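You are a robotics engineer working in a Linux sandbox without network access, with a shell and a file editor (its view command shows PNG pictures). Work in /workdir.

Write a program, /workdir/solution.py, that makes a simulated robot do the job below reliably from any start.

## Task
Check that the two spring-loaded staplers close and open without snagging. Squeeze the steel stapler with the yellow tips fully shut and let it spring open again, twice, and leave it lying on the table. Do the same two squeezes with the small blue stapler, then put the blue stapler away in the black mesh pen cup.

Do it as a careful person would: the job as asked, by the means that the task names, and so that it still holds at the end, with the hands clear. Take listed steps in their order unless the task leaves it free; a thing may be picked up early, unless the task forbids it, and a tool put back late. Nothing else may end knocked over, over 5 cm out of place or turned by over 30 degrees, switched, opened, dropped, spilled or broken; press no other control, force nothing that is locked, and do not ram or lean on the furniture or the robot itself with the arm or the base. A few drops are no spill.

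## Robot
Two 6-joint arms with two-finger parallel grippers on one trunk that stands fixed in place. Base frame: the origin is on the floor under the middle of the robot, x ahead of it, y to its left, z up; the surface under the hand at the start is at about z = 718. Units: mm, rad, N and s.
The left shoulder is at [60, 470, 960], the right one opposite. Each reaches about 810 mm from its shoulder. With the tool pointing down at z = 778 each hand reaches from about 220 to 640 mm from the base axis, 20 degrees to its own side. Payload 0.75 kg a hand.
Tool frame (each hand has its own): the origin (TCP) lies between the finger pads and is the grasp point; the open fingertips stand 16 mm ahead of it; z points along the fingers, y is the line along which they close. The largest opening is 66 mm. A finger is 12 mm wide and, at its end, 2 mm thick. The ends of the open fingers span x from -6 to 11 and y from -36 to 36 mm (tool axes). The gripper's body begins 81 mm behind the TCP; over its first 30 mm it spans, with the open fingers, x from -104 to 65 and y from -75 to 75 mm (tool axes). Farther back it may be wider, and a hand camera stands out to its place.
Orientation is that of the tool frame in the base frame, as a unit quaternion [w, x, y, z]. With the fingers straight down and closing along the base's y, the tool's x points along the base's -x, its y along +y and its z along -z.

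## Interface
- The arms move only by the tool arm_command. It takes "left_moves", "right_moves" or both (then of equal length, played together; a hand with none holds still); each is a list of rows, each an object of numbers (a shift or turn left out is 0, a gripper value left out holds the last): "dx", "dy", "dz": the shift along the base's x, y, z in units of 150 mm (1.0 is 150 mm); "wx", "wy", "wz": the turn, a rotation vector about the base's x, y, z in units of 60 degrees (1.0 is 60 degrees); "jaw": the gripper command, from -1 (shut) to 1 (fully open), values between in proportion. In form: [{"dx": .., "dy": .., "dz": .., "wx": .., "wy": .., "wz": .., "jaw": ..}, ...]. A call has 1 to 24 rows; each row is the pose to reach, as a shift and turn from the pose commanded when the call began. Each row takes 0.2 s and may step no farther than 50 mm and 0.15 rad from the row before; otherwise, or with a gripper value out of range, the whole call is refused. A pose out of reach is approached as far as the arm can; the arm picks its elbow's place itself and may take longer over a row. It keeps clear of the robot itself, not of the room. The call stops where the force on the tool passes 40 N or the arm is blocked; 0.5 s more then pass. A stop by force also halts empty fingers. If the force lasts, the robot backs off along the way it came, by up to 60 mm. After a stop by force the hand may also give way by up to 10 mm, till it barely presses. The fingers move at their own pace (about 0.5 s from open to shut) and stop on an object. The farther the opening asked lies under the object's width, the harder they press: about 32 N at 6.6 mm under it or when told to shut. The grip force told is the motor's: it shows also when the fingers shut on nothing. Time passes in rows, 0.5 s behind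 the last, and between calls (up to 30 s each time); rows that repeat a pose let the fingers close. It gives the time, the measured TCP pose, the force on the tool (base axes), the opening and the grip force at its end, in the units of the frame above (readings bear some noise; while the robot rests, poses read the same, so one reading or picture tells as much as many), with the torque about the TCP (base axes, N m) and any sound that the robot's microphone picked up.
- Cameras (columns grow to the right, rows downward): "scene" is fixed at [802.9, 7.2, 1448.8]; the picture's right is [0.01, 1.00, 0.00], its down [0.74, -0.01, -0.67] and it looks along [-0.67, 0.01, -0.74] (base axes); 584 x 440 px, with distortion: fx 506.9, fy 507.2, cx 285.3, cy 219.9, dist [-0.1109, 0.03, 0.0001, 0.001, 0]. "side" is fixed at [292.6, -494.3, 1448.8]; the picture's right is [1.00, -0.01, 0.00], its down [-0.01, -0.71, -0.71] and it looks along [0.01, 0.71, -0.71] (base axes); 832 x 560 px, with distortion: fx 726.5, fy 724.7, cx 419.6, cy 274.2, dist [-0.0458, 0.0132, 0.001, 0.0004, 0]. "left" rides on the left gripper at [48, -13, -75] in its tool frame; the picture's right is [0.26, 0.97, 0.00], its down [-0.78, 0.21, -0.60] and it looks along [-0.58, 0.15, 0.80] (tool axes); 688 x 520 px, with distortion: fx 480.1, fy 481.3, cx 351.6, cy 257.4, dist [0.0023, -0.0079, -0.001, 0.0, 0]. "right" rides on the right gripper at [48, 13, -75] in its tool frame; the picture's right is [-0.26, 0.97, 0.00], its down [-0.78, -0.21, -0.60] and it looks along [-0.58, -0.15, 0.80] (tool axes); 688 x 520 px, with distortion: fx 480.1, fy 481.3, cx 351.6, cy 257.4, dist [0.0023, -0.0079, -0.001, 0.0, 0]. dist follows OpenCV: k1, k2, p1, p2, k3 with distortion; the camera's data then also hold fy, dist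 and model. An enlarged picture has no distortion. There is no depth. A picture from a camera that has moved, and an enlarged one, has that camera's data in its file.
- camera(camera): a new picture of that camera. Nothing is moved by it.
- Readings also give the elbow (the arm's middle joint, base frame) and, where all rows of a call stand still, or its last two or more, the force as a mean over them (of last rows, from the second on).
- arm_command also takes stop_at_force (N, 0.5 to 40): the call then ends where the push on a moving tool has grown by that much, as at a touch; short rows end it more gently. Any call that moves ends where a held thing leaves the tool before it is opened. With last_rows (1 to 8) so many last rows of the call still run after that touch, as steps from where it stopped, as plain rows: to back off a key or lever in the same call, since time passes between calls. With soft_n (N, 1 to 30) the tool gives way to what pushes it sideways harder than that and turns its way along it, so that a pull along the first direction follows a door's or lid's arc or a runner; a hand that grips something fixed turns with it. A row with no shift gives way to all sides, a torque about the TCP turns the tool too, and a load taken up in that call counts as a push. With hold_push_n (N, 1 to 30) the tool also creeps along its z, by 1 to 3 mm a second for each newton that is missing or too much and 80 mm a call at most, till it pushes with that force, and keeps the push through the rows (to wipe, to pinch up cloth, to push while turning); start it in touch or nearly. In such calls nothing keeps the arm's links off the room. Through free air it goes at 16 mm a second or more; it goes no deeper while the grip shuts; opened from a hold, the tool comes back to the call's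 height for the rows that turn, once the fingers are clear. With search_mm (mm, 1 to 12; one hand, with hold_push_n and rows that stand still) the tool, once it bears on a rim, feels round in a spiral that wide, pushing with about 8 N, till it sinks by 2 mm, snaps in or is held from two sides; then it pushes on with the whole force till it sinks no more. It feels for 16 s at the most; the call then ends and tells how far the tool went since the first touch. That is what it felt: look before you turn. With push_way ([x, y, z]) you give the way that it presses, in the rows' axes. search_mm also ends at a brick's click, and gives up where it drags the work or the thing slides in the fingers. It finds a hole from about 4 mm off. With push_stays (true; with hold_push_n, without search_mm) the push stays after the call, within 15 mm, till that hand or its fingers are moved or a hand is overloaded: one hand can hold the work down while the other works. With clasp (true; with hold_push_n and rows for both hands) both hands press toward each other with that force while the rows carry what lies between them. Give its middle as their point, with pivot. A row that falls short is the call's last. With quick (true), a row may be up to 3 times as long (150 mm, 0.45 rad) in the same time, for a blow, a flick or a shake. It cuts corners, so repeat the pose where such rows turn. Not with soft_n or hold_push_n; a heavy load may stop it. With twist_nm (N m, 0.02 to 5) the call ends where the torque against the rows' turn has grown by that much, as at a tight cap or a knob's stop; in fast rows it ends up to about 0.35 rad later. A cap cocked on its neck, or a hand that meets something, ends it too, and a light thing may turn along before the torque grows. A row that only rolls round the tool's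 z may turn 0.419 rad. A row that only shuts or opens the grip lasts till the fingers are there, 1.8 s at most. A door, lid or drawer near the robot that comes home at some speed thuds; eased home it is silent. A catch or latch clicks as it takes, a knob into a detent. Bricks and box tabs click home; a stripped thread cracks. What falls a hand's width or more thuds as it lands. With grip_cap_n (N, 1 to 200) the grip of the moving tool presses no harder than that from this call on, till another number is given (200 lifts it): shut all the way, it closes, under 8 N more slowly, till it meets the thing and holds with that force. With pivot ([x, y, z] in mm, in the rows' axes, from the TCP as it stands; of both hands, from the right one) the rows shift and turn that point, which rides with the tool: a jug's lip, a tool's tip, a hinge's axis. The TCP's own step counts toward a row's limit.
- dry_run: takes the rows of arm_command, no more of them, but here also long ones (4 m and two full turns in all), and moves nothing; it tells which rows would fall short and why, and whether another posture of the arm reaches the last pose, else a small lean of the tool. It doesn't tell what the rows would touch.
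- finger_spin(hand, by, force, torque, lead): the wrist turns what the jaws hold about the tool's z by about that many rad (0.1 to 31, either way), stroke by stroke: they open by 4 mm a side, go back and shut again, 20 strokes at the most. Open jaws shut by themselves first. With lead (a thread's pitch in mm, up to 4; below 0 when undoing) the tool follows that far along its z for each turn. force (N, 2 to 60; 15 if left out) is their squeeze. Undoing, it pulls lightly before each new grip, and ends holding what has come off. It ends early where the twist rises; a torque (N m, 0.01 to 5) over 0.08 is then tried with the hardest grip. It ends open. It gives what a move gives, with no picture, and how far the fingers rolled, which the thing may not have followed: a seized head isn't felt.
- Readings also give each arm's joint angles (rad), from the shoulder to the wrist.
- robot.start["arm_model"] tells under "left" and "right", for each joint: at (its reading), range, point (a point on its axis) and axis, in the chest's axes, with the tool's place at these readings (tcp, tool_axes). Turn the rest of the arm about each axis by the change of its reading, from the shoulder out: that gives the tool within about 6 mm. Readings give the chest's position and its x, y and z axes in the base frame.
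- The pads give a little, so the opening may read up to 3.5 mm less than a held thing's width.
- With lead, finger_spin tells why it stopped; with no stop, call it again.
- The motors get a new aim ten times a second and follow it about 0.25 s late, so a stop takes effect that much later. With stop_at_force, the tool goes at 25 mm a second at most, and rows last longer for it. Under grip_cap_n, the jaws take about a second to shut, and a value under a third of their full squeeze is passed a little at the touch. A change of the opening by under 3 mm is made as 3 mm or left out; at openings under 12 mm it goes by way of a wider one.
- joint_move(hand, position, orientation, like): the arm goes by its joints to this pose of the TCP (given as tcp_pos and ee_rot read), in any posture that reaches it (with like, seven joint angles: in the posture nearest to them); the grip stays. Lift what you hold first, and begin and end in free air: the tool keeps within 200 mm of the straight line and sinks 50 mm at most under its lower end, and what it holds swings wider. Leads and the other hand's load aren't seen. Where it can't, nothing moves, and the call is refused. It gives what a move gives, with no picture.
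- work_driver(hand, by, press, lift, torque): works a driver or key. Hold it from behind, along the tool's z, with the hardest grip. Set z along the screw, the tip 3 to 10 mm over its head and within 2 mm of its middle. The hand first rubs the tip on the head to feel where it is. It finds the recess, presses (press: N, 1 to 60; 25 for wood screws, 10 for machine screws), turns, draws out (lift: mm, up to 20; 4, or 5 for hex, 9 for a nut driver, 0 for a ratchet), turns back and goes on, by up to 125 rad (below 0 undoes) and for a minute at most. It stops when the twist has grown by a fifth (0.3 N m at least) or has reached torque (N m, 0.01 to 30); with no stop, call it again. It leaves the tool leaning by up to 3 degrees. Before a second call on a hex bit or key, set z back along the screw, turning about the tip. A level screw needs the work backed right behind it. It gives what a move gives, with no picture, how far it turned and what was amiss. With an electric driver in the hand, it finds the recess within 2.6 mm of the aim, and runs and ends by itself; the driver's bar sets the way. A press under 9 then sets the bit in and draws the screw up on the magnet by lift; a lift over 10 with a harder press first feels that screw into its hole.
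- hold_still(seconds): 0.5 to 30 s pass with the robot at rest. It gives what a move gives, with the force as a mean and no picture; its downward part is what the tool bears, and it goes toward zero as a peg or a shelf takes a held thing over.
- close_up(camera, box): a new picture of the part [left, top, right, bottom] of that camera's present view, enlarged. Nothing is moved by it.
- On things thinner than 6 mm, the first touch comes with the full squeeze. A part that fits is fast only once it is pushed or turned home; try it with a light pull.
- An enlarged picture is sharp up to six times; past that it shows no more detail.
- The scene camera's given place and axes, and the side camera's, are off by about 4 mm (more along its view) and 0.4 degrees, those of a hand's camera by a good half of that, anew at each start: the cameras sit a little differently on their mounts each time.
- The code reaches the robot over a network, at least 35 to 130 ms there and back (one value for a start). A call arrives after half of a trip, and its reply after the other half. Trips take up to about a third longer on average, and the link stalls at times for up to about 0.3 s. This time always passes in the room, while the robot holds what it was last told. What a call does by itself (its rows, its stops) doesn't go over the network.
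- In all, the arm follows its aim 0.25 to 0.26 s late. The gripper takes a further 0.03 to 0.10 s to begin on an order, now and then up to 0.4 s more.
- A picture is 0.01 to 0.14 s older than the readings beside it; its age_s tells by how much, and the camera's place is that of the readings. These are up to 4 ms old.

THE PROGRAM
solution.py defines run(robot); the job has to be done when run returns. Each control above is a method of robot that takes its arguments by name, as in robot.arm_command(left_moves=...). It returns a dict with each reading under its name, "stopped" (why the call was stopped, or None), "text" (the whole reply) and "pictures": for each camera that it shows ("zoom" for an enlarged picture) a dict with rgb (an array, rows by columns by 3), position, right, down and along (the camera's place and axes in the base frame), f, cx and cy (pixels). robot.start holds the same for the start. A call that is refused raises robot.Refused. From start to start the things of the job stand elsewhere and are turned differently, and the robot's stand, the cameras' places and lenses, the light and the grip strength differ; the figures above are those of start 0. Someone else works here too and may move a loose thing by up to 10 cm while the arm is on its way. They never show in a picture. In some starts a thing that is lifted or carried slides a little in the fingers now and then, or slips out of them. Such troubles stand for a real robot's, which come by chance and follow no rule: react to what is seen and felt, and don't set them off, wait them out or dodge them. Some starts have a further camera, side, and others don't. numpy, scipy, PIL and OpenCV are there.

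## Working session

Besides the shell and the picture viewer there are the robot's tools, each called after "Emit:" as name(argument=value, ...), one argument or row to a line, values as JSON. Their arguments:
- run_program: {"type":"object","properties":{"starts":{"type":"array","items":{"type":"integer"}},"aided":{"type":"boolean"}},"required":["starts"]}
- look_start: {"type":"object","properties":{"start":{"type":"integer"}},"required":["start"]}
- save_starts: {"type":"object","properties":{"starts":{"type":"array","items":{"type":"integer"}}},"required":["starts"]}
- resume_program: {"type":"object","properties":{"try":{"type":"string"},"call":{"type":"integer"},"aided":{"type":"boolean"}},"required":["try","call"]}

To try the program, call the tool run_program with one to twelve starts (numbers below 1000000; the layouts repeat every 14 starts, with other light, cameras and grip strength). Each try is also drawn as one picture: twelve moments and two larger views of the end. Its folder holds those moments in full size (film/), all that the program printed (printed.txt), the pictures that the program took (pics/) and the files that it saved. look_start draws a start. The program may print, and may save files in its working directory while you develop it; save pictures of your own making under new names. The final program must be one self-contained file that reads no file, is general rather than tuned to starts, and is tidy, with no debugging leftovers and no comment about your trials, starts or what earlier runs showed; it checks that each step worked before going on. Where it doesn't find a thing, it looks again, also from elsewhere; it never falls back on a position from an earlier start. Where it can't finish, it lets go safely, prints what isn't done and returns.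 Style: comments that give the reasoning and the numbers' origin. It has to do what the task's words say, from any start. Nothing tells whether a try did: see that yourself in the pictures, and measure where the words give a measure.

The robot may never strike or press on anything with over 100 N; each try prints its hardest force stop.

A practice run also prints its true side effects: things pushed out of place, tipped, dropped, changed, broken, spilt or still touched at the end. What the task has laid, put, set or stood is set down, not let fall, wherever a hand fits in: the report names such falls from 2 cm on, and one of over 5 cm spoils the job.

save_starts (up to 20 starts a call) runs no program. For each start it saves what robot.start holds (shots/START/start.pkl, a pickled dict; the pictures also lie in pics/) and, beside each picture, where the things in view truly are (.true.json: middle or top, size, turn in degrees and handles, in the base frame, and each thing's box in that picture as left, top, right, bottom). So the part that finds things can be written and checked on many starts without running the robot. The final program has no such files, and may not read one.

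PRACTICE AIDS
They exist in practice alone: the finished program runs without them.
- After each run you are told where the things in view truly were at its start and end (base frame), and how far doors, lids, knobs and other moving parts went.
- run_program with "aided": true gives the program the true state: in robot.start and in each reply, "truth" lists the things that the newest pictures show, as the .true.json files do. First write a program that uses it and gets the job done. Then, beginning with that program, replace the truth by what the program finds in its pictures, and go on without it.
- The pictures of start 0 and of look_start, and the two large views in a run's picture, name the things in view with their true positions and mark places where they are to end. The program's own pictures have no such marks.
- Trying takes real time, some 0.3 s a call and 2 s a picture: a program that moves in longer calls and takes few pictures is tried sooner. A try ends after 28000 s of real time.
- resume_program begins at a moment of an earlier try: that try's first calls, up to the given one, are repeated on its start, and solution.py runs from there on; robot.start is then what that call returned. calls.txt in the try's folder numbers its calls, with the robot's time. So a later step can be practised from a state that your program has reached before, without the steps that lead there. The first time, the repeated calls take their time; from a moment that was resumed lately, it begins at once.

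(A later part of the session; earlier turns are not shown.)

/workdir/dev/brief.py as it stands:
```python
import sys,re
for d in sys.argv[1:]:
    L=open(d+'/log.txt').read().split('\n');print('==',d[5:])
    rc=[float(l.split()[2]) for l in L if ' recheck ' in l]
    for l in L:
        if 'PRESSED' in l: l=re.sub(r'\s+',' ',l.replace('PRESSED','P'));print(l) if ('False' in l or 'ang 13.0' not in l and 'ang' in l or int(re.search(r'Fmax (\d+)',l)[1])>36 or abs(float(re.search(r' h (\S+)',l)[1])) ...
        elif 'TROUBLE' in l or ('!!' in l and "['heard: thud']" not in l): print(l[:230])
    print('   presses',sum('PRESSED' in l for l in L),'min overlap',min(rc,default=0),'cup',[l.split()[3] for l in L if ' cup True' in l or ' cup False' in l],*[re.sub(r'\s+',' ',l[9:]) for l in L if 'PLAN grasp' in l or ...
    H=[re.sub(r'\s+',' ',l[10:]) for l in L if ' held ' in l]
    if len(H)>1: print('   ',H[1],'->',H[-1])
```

Emit:
run_program(
  starts=[1,2,4,6,9,10,11,13],
  aided=true,
)

```text
start 1: the program ran to its end; ended at 427 s after 258 calls; force stops 0; side effects: none; picture: runs/018_start1/film.png
truly, at the start (base frame, mm): steel stapler arm middle [431.0, 138.0, 736.0], turned to -0.0 degrees (shut 0.0, open 13.0); small blue stapler arm middle [533.0, -109.0, 732.0], turned to -0.0 degrees (shut 0.0, open 13.0); small blue stapler middle [533.0, -109.0, 722.0], turned -146.0 degrees; black mesh pen cup middle [629.0, -66.0, 758.0], turned 15.0 degrees; steel stapler middle [431.0, 138.0, 722.0], turned -85.0 degrees; white fluted cup middle [526.0, 260.0, 750.0], turned -85.0 degrees; tiny off-white bottle cap middle [710.0, 145.0, 754.0], turned -85.0 degrees
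truly, at the end (base frame, mm): steel stapler arm middle [431.0, 137.0, 736.0], turned to -0.0 degrees (shut 0.0, open 13.0); small blue stapler arm middle [600.0, -184.0, 742.0], turned to -0.0 degrees (shut 0.0, open 13.0); small blue stapler middle [608.0, -179.0, 742.0], turned 32.0 degrees; black mesh pen cup middle [629.0, -66.0, 758.0], turned 15.0 degrees; white fluted cup middle [526.0, 260.0, 750.0], turned -85.0 degrees; steel stapler middle [432.0, 138.0, 722.0], turned -85.0 degrees; teaspoon middle [562.0, -489.0, 719.0], turned -79.0 degrees; kettle base middle [639.0, -312.0, 726.0], turned -85.0 degrees; small purple bottle cap middle [644.0, -151.0, 775.0], turned -85.0 degrees
truly, parts that move: steel stapler arm turns from 0 (shut) to 13 (open) degrees: -0 at the start, -0 to 13 on the way, -0 at the end; small blue stapler arm turns from 0 (shut) to 13 (open) degrees: -0 at the start, -0 to 13 on the way, -0 at the end; kettle lid turns from 0 (shut) to 85 (open) degrees: -0 at the start, -0 to -0 on the way, -0 at the end
The steel stapler shut and sprang open twice without snagging.
Done: squeezing the steel stapler twice.
The blue stapler shut and sprang open twice without snagging.
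Done: squeezing the blue stapler twice.
Trouble: the right arm stopped: stopped in row 7 (right hand): the held thing left the tool; the commanded pose is now the measured one.
Trouble: the blue stapler was not found.
Trouble: the blue stapler was not found.
Trouble: the blue stapler was not found.
Trouble: the blue stapler was not found.
Not done: putting the blue stapler in the pen cup.

start 2: the program ran to its end; ended at 367 s after 252 calls; force stops 0; side effects: none; picture: runs/018_start2/film.png
truly, at the start (base frame, mm): steel stapler arm middle [442.0, 63.0, 742.0], turned to -0.0 degrees (shut 0.0, open 13.0); small blue stapler arm middle [352.0, -209.0, 738.0], turned to -0.0 degrees (shut 0.0, open 13.0); small blue stapler middle [353.0, -209.0, 727.0], turned 26.0 degrees; black mesh pen cup middle [501.0, -122.0, 767.0], turned 100.0 degrees; small purple bottle cap middle [415.0, -242.0, 779.0], turned -97.0 degrees; steel stapler middle [442.0, 63.0, 727.0], turned -97.0 degrees; tiny off-white bottle cap middle [540.0, 35.0, 758.0], turned -97.0 degrees; small purple bottle middle [415.0, -242.0, 749.0], turned -97.0 degrees; tiny off-white bottle middle [540.0, 35.0, 739.0], turned -97.0 degrees; white fluted cup middle [560.0, 164.0, 753.0], turned -97.0 degrees
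truly, at the end (base frame, mm): steel stapler arm middle [444.0, 61.0, 742.0], turned to -0.0 degrees (shut 0.0, open 13.0); small blue stapler arm middle [508.0, -121.0, 742.0], turned to -0.0 degrees (shut 0.0, open 13.0); small blue stapler middle [508.0, -121.0, 731.0], turned -13.0 degrees; black mesh pen cup middle [505.0, -123.0, 767.0], turned 101.0 degrees; small purple bottle cap middle [415.0, -242.0, 779.0], turned -97.0 degrees; small purple bottle middle [415.0, -242.0, 749.0], turned -97.0 degrees; kettle base middle [555.0, -420.0, 729.0], turned -97.0 degrees; white fluted cup middle [560.0, 164.0, 753.0], turned -97.0 degrees; teaspoon middle [443.0, -577.0, 723.0], turned -91.0 degrees; steel stapler middle [444.0, 61.0, 727.0], turned -96.0 degrees; tiny off-white bottle cap middle [540.0, 35.0, 758.0], turned -97.0 degrees
truly, parts that move: steel stapler arm turns from 0 (shut) to 13 (open) degrees: -0 at the start, -0 to 13 on the way, -0 at the end; small blue stapler arm turns from 0 (shut) to 13 (open) degrees: -0 at the start, -0 to 13 on the way, -0 at the end; kettle lid turns from 0 (shut) to 85 (open) degrees: -0 at the start, -0 to -0 on the way, -0 at the end; kettle switch turns from 0 (shut) to 12 (open) degrees: -0 at the start, -0 to -0 on the way, -0 at the end
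The steel stapler shut and sprang open twice without snagging.
Done: squeezing the steel stapler twice.
Trouble: the blue stapler is not where it was seen before.
The blue stapler shut and sprang open twice without snagging.
Done: squeezing the blue stapler twice.
Done: putting the blue stapler in the pen cup.

start 4: the program ran to its end; ended at 279 s after 204 calls; force stops 0; side effects: none; picture: runs/018_start4/film.png
truly, at the start (base frame, mm): steel stapler arm middle [478.0, 141.0, 747.0], turned to -0.0 degrees (shut 0.0, open 13.0); small blue stapler arm middle [306.0, -53.0, 743.0], turned to -0.0 degrees (shut 0.0, open 13.0); small blue stapler middle [306.0, -53.0, 732.0], turned 157.0 degrees; black mesh pen cup middle [570.0, 25.0, 770.0], turned -74.0 degrees; small purple bottle cap middle [402.0, -160.0, 791.0], turned -94.0 degrees; small purple bottle middle [402.0, -160.0, 759.0], turned -94.0 degrees; tiny off-white bottle cap middle [513.0, 123.0, 768.0], turned -94.0 degrees; steel stapler middle [478.0, 141.0, 732.0], turned -94.0 degrees; tiny off-white bottle middle [513.0, 123.0, 747.0], turned -94.0 degrees; white fluted cup middle [592.0, 247.0, 759.0], turned -94.0 degrees
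truly, at the end (base frame, mm): steel stapler arm middle [479.0, 139.0, 747.0], turned to -0.0 degrees (shut 0.0, open 13.0); small blue stapler arm middle [567.0, 32.0, 756.0], turned to -0.0 degrees (shut 0.0, open 13.0); small blue stapler middle [562.0, 42.0, 756.0], turned 120.0 degrees; black mesh pen cup middle [569.0, 21.0, 770.0], turned -74.0 degrees; small purple bottle cap middle [402.0, -160.0, 791.0], turned -94.0 degrees; small purple bottle middle [402.0, -160.0, 759.0], turned -94.0 degrees; tiny off-white bottle cap middle [513.0, 123.0, 768.0], turned -94.0 degrees; steel stapler middle [479.0, 139.0, 732.0], turned -94.0 degrees; white fluted cup middle [592.0, 247.0, 759.0], turned -94.0 degrees; tiny off-white bottle middle [513.0, 123.0, 747.0], turned -94.0 degrees; teaspoon middle [509.0, -499.0, 729.0], turned -88.0 degrees; kettle base middle [614.0, -336.0, 736.0], turned -94.0 degrees
truly, parts that move: steel stapler arm turns from 0 (shut) to 13 (open) degrees: -0 at the start, -0 to 13 on the way, -0 at the end; small blue stapler arm turns from 0 (shut) to 13 (open) degrees: -0 at the start, -0 to 13 on the way, -0 at the end; table stationery drawer slides from 0 (shut) to 280 (open) mm: 0 at the start, 0 to 0 on the way, 0 at the end
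The steel stapler shut and sprang open twice without snagging.
Done: squeezing the steel stapler twice.
The blue stapler shut and sprang open twice without snagging.
Done: squeezing the blue stapler twice.
Done: putting the blue stapler in the pen cup.

start 6: the program ran to its end; ended at 308 s after 210 calls; force stops 0; side effects: none; picture: runs/018_start6/film.png
truly, at the start (base frame, mm): steel stapler arm middle [439.0, 157.0, 747.0], turned to -0.0 degrees (shut 0.0, open 13.0); small blue stapler arm middle [460.0, -95.0, 743.0], turned to -0.0 degrees (shut 0.0, open 13.0); small blue stapler middle [461.0, -95.0, 733.0], turned -7.0 degrees; black mesh pen cup middle [604.0, 47.0, 769.0], turned -118.0 degrees; steel stapler middle [439.0, 157.0, 733.0], turned -86.0 degrees; small purple bottle cap middle [625.0, -142.0, 784.0], turned -87.0 degrees; white fluted cup middle [538.0, 274.0, 760.0], turned -87.0 degrees; small purple bottle middle [625.0, -142.0, 755.0], turned -87.0 degrees; kettle base middle [636.0, -301.0, 736.0], turned -87.0 degrees; tiny off-white bottle cap middle [699.0, 153.0, 764.0], turned -87.0 degrees; teaspoon middle [554.0, -476.0, 730.0], turned -81.0 degrees
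truly, at the end (base frame, mm): steel stapler arm middle [437.0, 158.0, 747.0], turned to -0.0 degrees (shut 0.0, open 13.0); small blue stapler arm middle [607.0, 35.0, 755.0], turned to -0.0 degrees (shut 0.0, open 13.0); small blue stapler middle [616.0, 41.0, 756.0], turned 35.0 degrees; black mesh pen cup middle [597.0, 44.0, 769.0], turned -120.0 degrees; white fluted cup middle [538.0, 274.0, 760.0], turned -87.0 degrees; steel stapler middle [438.0, 158.0, 733.0], turned -86.0 degrees; teaspoon middle [554.0, -476.0, 730.0], turned -81.0 degrees; kettle base middle [636.0, -301.0, 736.0], turned -87.0 degrees; small purple bottle cap middle [625.0, -142.0, 784.0], turned -87.0 degrees; small purple bottle middle [625.0, -142.0, 755.0], turned -87.0 degrees
truly, parts that move: steel stapler arm turns from 0 (shut) to 13 (open) degrees: -0 at the start, -0 to 13 on the way, -0 at the end; small blue stapler arm turns from 0 (shut) to 13 (open) degrees: -0 at the start, -0 to 13 on the way, -0 at the end
The steel stapler shut and sprang open twice without snagging.
Done: squeezing the steel stapler twice.
The blue stapler shut and sprang open twice without snagging.
Done: squeezing the blue stapler twice.
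Done: putting the blue stapler in the pen cup.

start 9: the program ran to its end; ended at 277 s after 197 calls; force stops 0; side effects: none; picture: runs/018_start9/film.png
truly, at the start (base frame, mm): steel stapler arm middle [378.0, 101.0, 748.0], turned to -0.0 degrees (shut 0.0, open 13.0); small blue stapler arm middle [287.0, 92.0, 744.0], turned to -0.0 degrees (shut 0.0, open 13.0); small blue stapler middle [288.0, 91.0, 734.0], turned -33.0 degrees; black mesh pen cup middle [512.0, -82.0, 770.0], turned -17.0 degrees; small purple bottle cap middle [445.0, -165.0, 794.0], turned -96.0 degrees; steel stapler middle [378.0, 101.0, 734.0], turned -96.0 degrees; white fluted cup middle [494.0, 200.0, 762.0], turned -96.0 degrees; small purple bottle middle [445.0, -165.0, 761.0], turned -96.0 degrees; tiny off-white bottle cap middle [566.0, 114.0, 771.0], turned -96.0 degrees; tiny off-white bottle middle [566.0, 114.0, 750.0], turned -96.0 degrees
truly, at the end (base frame, mm): steel stapler arm middle [379.0, 101.0, 748.0], turned to -0.0 degrees (shut 0.0, open 13.0); small blue stapler arm middle [502.0, -74.0, 756.0], turned to -0.0 degrees (shut 0.0, open 13.0); small blue stapler middle [508.0, -82.0, 756.0], turned -57.0 degrees; black mesh pen cup middle [506.0, -75.0, 770.0], turned -20.0 degrees; small purple bottle cap middle [445.0, -165.0, 794.0], turned -96.0 degrees; small purple bottle middle [445.0, -165.0, 761.0], turned -96.0 degrees; kettle base middle [496.0, -384.0, 738.0], turned -96.0 degrees; white fluted cup middle [494.0, 200.0, 762.0], turned -96.0 degrees; steel stapler middle [379.0, 101.0, 734.0], turned -96.0 degrees; teaspoon middle [387.0, -543.0, 732.0], turned -90.0 degrees; tiny off-white bottle cap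 middle [566.0, 114.0, 771.0], turned -96.0 degrees; tiny off-white bottle middle [566.0, 114.0, 750.0], turned -96.0 degrees; sponge middle [425.0, -673.0, 741.0]; lid middle [575.0, -679.0, 878.0], turned -111.0 degrees
truly, parts that move: steel stapler arm turns from 0 (shut) to 13 (open) degrees: -0 at the start, -0 to 13 on the way, -0 at the end; small blue stapler arm turns from 0 (shut) to 13 (open) degrees: -0 at the start, -0 to 13 on the way, -0 at the end
The steel stapler shut and sprang open twice without snagging.
Done: squeezing the steel stapler twice.
The blue stapler shut and sprang open twice without snagging.
Done: squeezing the blue stapler twice.
Done: putting the blue stapler in the pen cup.

start 10: the program ran to its end; ended at 327 s after 222 calls; force stops 0; side effects: none; picture: runs/018_start10/film.png
truly, at the start (base frame, mm): steel stapler arm middle [380.0, 121.0, 754.0], turned to -0.0 degrees (shut 0.0, open 13.0); small blue stapler arm middle [540.0, -132.0, 750.0], turned to -0.0 degrees (shut 0.0, open 13.0); small blue stapler middle [540.0, -132.0, 739.0], turned 47.0 degrees; black mesh pen cup middle [576.0, 10.0, 778.0], turned 67.0 degrees; small purple bottle cap middle [604.0, -167.0, 797.0], turned -85.0 degrees; steel stapler middle [380.0, 121.0, 739.0], turned -87.0 degrees; small purple bottle middle [604.0, -167.0, 764.0], turned -85.0 degrees; white fluted cup middle [475.0, 243.0, 766.0], turned -85.0 degrees; kettle base middle [594.0, -329.0, 742.0], turned -85.0 degrees
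truly, at the end (base frame, mm): steel stapler arm middle [377.0, 123.0, 754.0], turned to -0.0 degrees (shut 0.0, open 13.0); small blue stapler arm middle [573.0, 7.0, 763.0], turned to -0.0 degrees (shut 0.0, open 13.0); small blue stapler middle [581.0, 14.0, 763.0], turned 42.0 degrees; black mesh pen cup middle [576.0, 10.0, 778.0], turned 67.0 degrees; white fluted cup middle [475.0, 243.0, 766.0], turned -85.0 degrees; steel stapler middle [377.0, 124.0, 739.0], turned -87.0 degrees; kettle base middle [594.0, -329.0, 742.0], turned -85.0 degrees; small purple bottle cap middle [604.0, -167.0, 797.0], turned -85.0 degrees; teaspoon middle [518.0, -506.0, 735.0], turned -79.0 degrees; small purple bottle middle [604.0, -167.0, 764.0], turned -85.0 degrees
truly, parts that move: steel stapler arm turns from 0 (shut) to 13 (open) degrees: -0 at the start, -0 to 13 on the way, -0 at the end; small blue stapler arm turns from 0 (shut) to 13 (open) degrees: -0 at the start, -0 to 13 on the way, -0 at the end; kettle lid turns from 0 (shut) to 85 (open) degrees: -0 at the start, -0 to -0 on the way, -0 at the end; kettle switch turns from 0 (shut) to 12 (open) degrees: -0 at the start, -0 to -0 on the way, -0 at the end
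The steel stapler shut and sprang open twice without snagging.
Done: squeezing the steel stapler twice.
The blue stapler shut and sprang open twice without snagging.
Done: squeezing the blue stapler twice.
Done: putting the blue stapler in the pen cup.

start 11: the program ran to its end; ended at 288 s after 195 calls; force stops 0; side effects: none; picture: runs/018_start11/film.png
truly, at the start (base frame, mm): steel stapler arm middle [414.0, 119.0, 739.0], turned to -0.0 degrees (shut 0.0, open 13.0); small blue stapler arm middle [238.0, -105.0, 735.0], turned to -0.0 degrees (shut 0.0, open 13.0); small blue stapler middle [238.0, -105.0, 723.0], turned -169.0 degrees; black mesh pen cup middle [456.0, -17.0, 765.0], turned -92.0 degrees; steel stapler middle [414.0, 119.0, 723.0], turned -95.0 degrees; tiny off-white bottle cap middle [543.0, 92.0, 758.0], turned -95.0 degrees; tiny off-white bottle middle [543.0, 92.0, 737.0], turned -95.0 degrees; white fluted cup middle [529.0, 223.0, 749.0], turned -95.0 degrees; small purple bottle cap middle [427.0, -189.0, 780.0], turned -95.0 degrees; small purple bottle middle [427.0, -189.0, 748.0], turned -95.0 degrees
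truly, at the end (base frame, mm): steel stapler arm middle [416.0, 116.0, 739.0], turned to -0.0 degrees (shut 0.0, open 13.0); small blue stapler arm middle [462.0, -17.0, 757.0], turned to -0.0 degrees (shut 0.0, open 13.0); small blue stapler middle [465.0, -8.0, 751.0], turned -103.0 degrees; black mesh pen cup middle [457.0, -15.0, 765.0], turned -93.0 degrees; small purple bottle cap middle [427.0, -189.0, 780.0], turned -95.0 degrees; small purple bottle middle [427.0, -189.0, 748.0], turned -95.0 degrees; white fluted cup middle [529.0, 223.0, 749.0], turned -95.0 degrees; kettle base middle [540.0, -360.0, 726.0], turned -95.0 degrees; steel stapler middle [416.0, 116.0, 723.0], turned -95.0 degrees; teaspoon middle [433.0, -521.0, 719.0], turned -89.0 degrees; tiny off-white bottle cap middle [543.0, 92.0, 758.0], turned -95.0 degrees; tiny off-white bottle middle [543.0, 92.0, 737.0], turned -95.0 degrees; sponge middle [473.0, -650.0, 728.0]
truly, parts that move: steel stapler arm turns from 0 (shut) to 13 (open) degrees: -0 at the start, -0 to 13 on the way, -0 at the end; small blue stapler arm turns from 0 (shut) to 13 (open) degrees: -0 at the start, -0 to 13 on the way, -0 at the end; kettle lid turns from 0 (shut) to 85 (open) degrees: -0 at the start, -0 to -0 on the way, -0 at the end
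The steel stapler shut and sprang open twice without snagging.
Done: squeezing the steel stapler twice.
The blue stapler shut and sprang open twice without snagging.
Done: squeezing the blue stapler twice.
Done: putting the blue stapler in the pen cup.

start 13: the program ran to its end; ended at 506 s after 309 calls; force stops 2, the hardest at 40 N; side effects: none; picture: runs/018_start13/film.png
truly, at the start (base frame, mm): steel stapler arm middle [401.0, 154.0, 738.0], turned to -0.0 degrees (shut 0.0, open 13.0); small blue stapler arm middle [486.0, 36.0, 735.0], turned to -0.0 degrees (shut 0.0, open 13.0); small blue stapler middle [486.0, 36.0, 724.0], turned 34.0 degrees; black mesh pen cup middle [641.0, -53.0, 762.0], turned 66.0 degrees; steel stapler middle [401.0, 154.0, 724.0], turned -90.0 degrees; small purple bottle cap middle [549.0, -152.0, 775.0], turned -90.0 degrees; white fluted cup middle [506.0, 268.0, 751.0], turned -90.0 degrees; small purple bottle middle [549.0, -152.0, 746.0], turned -90.0 degrees; tiny off-white bottle cap middle [639.0, 138.0, 755.0], turned -90.0 degrees; tiny off-white bottle middle [639.0, 138.0, 736.0], turned -90.0 degrees
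truly, at the end (base frame, mm): steel stapler arm middle [402.0, 155.0, 738.0], turned to -0.0 degrees (shut 0.0, open 13.0); small blue stapler arm middle [634.0, -60.0, 748.0], turned to -0.0 degrees (shut 0.0, open 13.0); small blue stapler middle [645.0, -61.0, 748.0], turned 76.0 degrees; black mesh pen cup middle [640.0, -52.0, 762.0], turned 67.0 degrees; white fluted cup middle [506.0, 268.0, 751.0], turned -90.0 degrees; steel stapler middle [402.0, 155.0, 724.0], turned -91.0 degrees; small purple bottle cap middle [549.0, -152.0, 775.0], turned -90.0 degrees; teaspoon middle [479.0, -482.0, 720.0], turned -84.0 degrees; kettle base middle [571.0, -312.0, 727.0], turned -90.0 degrees; small purple bottle middle [549.0, -152.0, 746.0], turned -90.0 degrees; tiny off-white bottle cap middle [639.0, 138.0, 755.0], turned -90.0 degrees; sponge middle [531.0, -607.0, 730.0]
truly, parts that move: steel stapler arm turns from 0 (shut) to 13 (open) degrees: -0 at the start, -0 to 13 on the way, -0 at the end; small blue stapler arm turns from 0 (shut) to 13 (open) degrees: -0 at the start, -0 to 13 on the way, -0 at the end; kettle lid turns from 0 (shut) to 85 (open) degrees: -0 at the start, -0 to -0 on the way, -0 at the end
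The steel stapler shut and sprang open twice without snagging.
Done: squeezing the steel stapler twice.
Trouble: the blue stapler is not where it was seen before.
The blue stapler shut and sprang open twice without snagging.
Done: squeezing the blue stapler twice.
Trouble: the right arm stopped: stopped in row 3 (right hand): the force on the tool passed its limit at 40 N (the readings are from after the stop); the commanded pose is now the measured one.
Done: putting the blue stapler in the pen cup.
```

```bash
cd /workdir && python3 dev/brief.py runs/018*
```

```text
== 018_start1
 230    !! right ['stopped in row 7 (right hand): the held thing left the tool; the commanded pose is now the measured one'] [-2.9 -2.7 -1.5] 568 [ 532.3 -110.4  867.8] 0.0
 230 TROUBLE the right arm stopped: stopped in row 7 (right hand): the held thing left the tool; the commanded pose is now the measured one
 278 TROUBLE the blue stapler was not found
 328 TROUBLE the blue stapler was not found
 377 TROUBLE the blue stapler was not found
 426 TROUBLE the blue stapler was not found
   presses 4 min overlap 0.78 cup []  grasp right cost 74 tilt 12 D 556 gap 33 [-0. 0.9 0.1]
    [-7.3 -2.3 15.4] [26. -1. -9.9] -0.0 18.5 -> LE the right arm stopped: stopped in row 7 (right hand): the held thing left the tool; the commanded pose is now the measured one
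== 018_start10
   presses 4 min overlap 0.86 cup ['0.54', '0.46']  grasp right cost 63 tilt 30 D 467 gap 36 [0.4 0.3 2.5]  release right cost 63 tilt 44 D 580 gap 86 [-0. 0.6 0. ]
    [-3. 0. 6.3] [42.6 0.8 10.9] -0.0 20.0 -> [-1.1 -1.4 6.1] [44.6 -1. 10.7] -0.0 20.0
== 018_start11
 96 P steel True n 20 push 25 Fz 31 Fmax 32 h -0.0 [1.8 1.6 0.9 0.1 0.1] off [3.8 6.1] thud ang 13.0 tilt 4
 123 P steel True n 21 push 29 Fz 31 Fmax 31 h 0.3 [ 1.2 1.3 0.2 -0. -0. ] off [4.9 5.7] thud ang 13.0 tilt 4
 178 P blue True n 13 push 26 Fz 37 Fmax 38 h 1.0 [1.7 1.5 0.7 0. 0.1] off [2.1 0.7] thud ang 13.0 tilt 0
   presses 4 min overlap 0.9 cup ['0.55', '0.41']  grasp right cost 50 tilt 40 D 527 gap 17 [ 0.5 1.5 -2.6]  release right cost 46 tilt 20 D 551 gap 67 [0.2 0.9 2.6]
    [ 4.8 -3.1 10.9] [-41.2 -1.7 23.2] -0.0 21.6 -> [ 7.1 -0.7 11.1] [-39.6 1. 23.9] -0.0 21.6
== 018_start13
 97 P steel True n 18 push 30 Fz 35 Fmax 35 h 2.6 [1.3 0.9 2.2 0.1 0.2] off [2.2 2.2] thud ang 13.0 tilt 0
 124 P steel True n 21 push 37 Fz 38 Fmax 38 h 2.6 [ 0.9 0.4 0. 0.3 -0.1] off [1.5 5. ] thud ang 13.0 tilt 0
 208 TROUBLE the blue stapler is not where it was seen before
 328    !! right ['stopped in row 3 (right hand): the force on the tool passed its limit at 40 N (the readings are from after the stop); the commanded pose is now the measured one'] [-15.6 -12.1  -1.4] 589 [655.6 -38.7 874.6] 19.6
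 328 TROUBLE the right arm stopped: stopped in row 3 (right hand): the force on the tool passed its limit at 40 N (the readings are from after the stop); the commanded pose is now the measured one
 331    !! right ['stopped in row 5 (right hand): the force on the tool passed its limit at 40 N (the readings are from after the stop); the commanded pose is now the measured one'] [-23.6 -19.2  -6.1] 598 [643.5 -15.9 949.3] 19.6
   presses 4 min overlap 0.35 cup ['0.54', '0.46']  grasp right cost 64 tilt 30 D 543 gap 53 [-0.4 0.5 -2.6]  release right cost 62 tilt 44 D 584 gap 44 [-0.1 0.5 -0. ]  grasp right cost 64 tilt 30 D 536 gap 52 [-0.4 0.5 -2.6]  release right cost 55 tilt 52 D 570 gap 36 [-0.1 0.3 -0. ]
    [-1.8 1.2 9.1] [42.8 2.7 14. ] -0.0 19.6 -> [ 8.8 -3.5 7.6] [53.7 -2. 8.5] -0.0 19.6
== 018_start2
 105 P steel True n 27 push 31 Fz 30 Fmax 35 h -1.1 [ 0.1 0.7 0.6 0.3 -0. ] off [3.3 6.9] - ang 13.0 tilt 7
 138 P steel True n 27 push 31 Fz 32 Fmax 32 h -1.6 [0.5 0.3 0.7 0.4 0.1] off [4.3 7.3] - ang 13.0 tilt 7
 163 TROUBLE the blue stapler is not where it was seen before
 266 P blue True n 20 push 35 Fz 34 Fmax 35 h 0.7 [ 1. 0.3 0.6 -0. 0.1] off [4.8 1.8] - ang 13.0 tilt 0
   presses 4 min overlap 0.0 cup ['0.56', '0.49']  grasp right cost 76 tilt 12 D 451 gap 11 [-0.2 0.6 -2.8]  release right cost 64 tilt 44 D 477 gap 46 [-1.1 0.8 -1.3]
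    [-43.8 2.6 20.8] [ 1.6 3.8 10.8] -0.0 20.8 -> [-42. 4.3 20.6] [ 4. 4.8 10.7] -0.0 20.8
== 018_start4
 125 P steel True n 24 push 30 Fz 31 Fmax 31 h -2.0 [0.9 1.4 0.3 0.1 0.1] off [2.1 4.8] thud ang 13.0 tilt 4
 161 P blue True n 17 push 30 Fz 33 Fmax 38 h 0.7 [0.7 1.2 0.4 0. 0.1] off [0.7 1.5] thud ang 13.0 tilt 0
 182 P blue True n 16 push 26 Fz 34 Fmax 38 h 0.7 [0.8 0.8 1.5 0.4 0.1] off [1.4 2. ] thud ang 13.0 tilt 0
   presses 4 min overlap 0.78 cup ['0.47', '0.41']  grasp right cost 64 tilt 20 D 513 gap 21 [0.4 1.2 1.1]  release right cost 66 tilt 52 D 575 gap 74 [ 0. 0.4 -0. ]
    [-0.1 1.8 10.9] [43.9 2.3 7.8] -0.0 19.6 -> [-0.9 1.8 9.4] [42.9 1.8 6.6] -0.0 19.6
== 018_start6
 98 P steel True n 21 push 31 Fz 34 Fmax 36 h -0.8 [0.8 0.6 1.1 0.2 0.1] off [2.6 1.7] - ang 13.0 tilt 0
 125 P steel True n 21 push 30 Fz 33 Fmax 33 h -0.9 [ 0.7 1.1 1.1 0.1 -0. ] off [2.3 2. ] - ang 13.0 tilt 0
   presses 4 min overlap 0.84 cup ['0.57', '0.49']  grasp right cost 81 tilt 40 D 464 gap 51 [-1.1 0.7 2. ]  release right cost 80 tilt 52 D 583 gap 73 [-0. 0.3 2.7]
    [ 6.1 -0.5 8.4] [-34.2 -1.1 20.1] -0.0 18.9 -> [ 4.7 -0.1 8.5] [-35.9 -0.5 20.5] -0.0 18.9
== 018_start9
 98 P steel True n 19 push 27 Fz 35 Fmax 38 h -1.6 [1.2 0.3 2.1 0.6 0.1] off [3.8 4.6] - ang 13.0 tilt 0
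   presses 4 min overlap 0.84 cup ['0.37', '0.25']  grasp left cost 69 tilt 0 D 429 gap 31 [ 0. 0.7 -0.4]  release left cost 69 tilt 60 D 560 gap 63 [-1.3 0.4 -1.6]
    [ 9.5 1.6 11.7] [-28.9 1.3 -5.1] -0.0 18.5 -> [ 8.5 0.8 12.6] [-28.9 0.6 -4.2] -0.0 18.5
```

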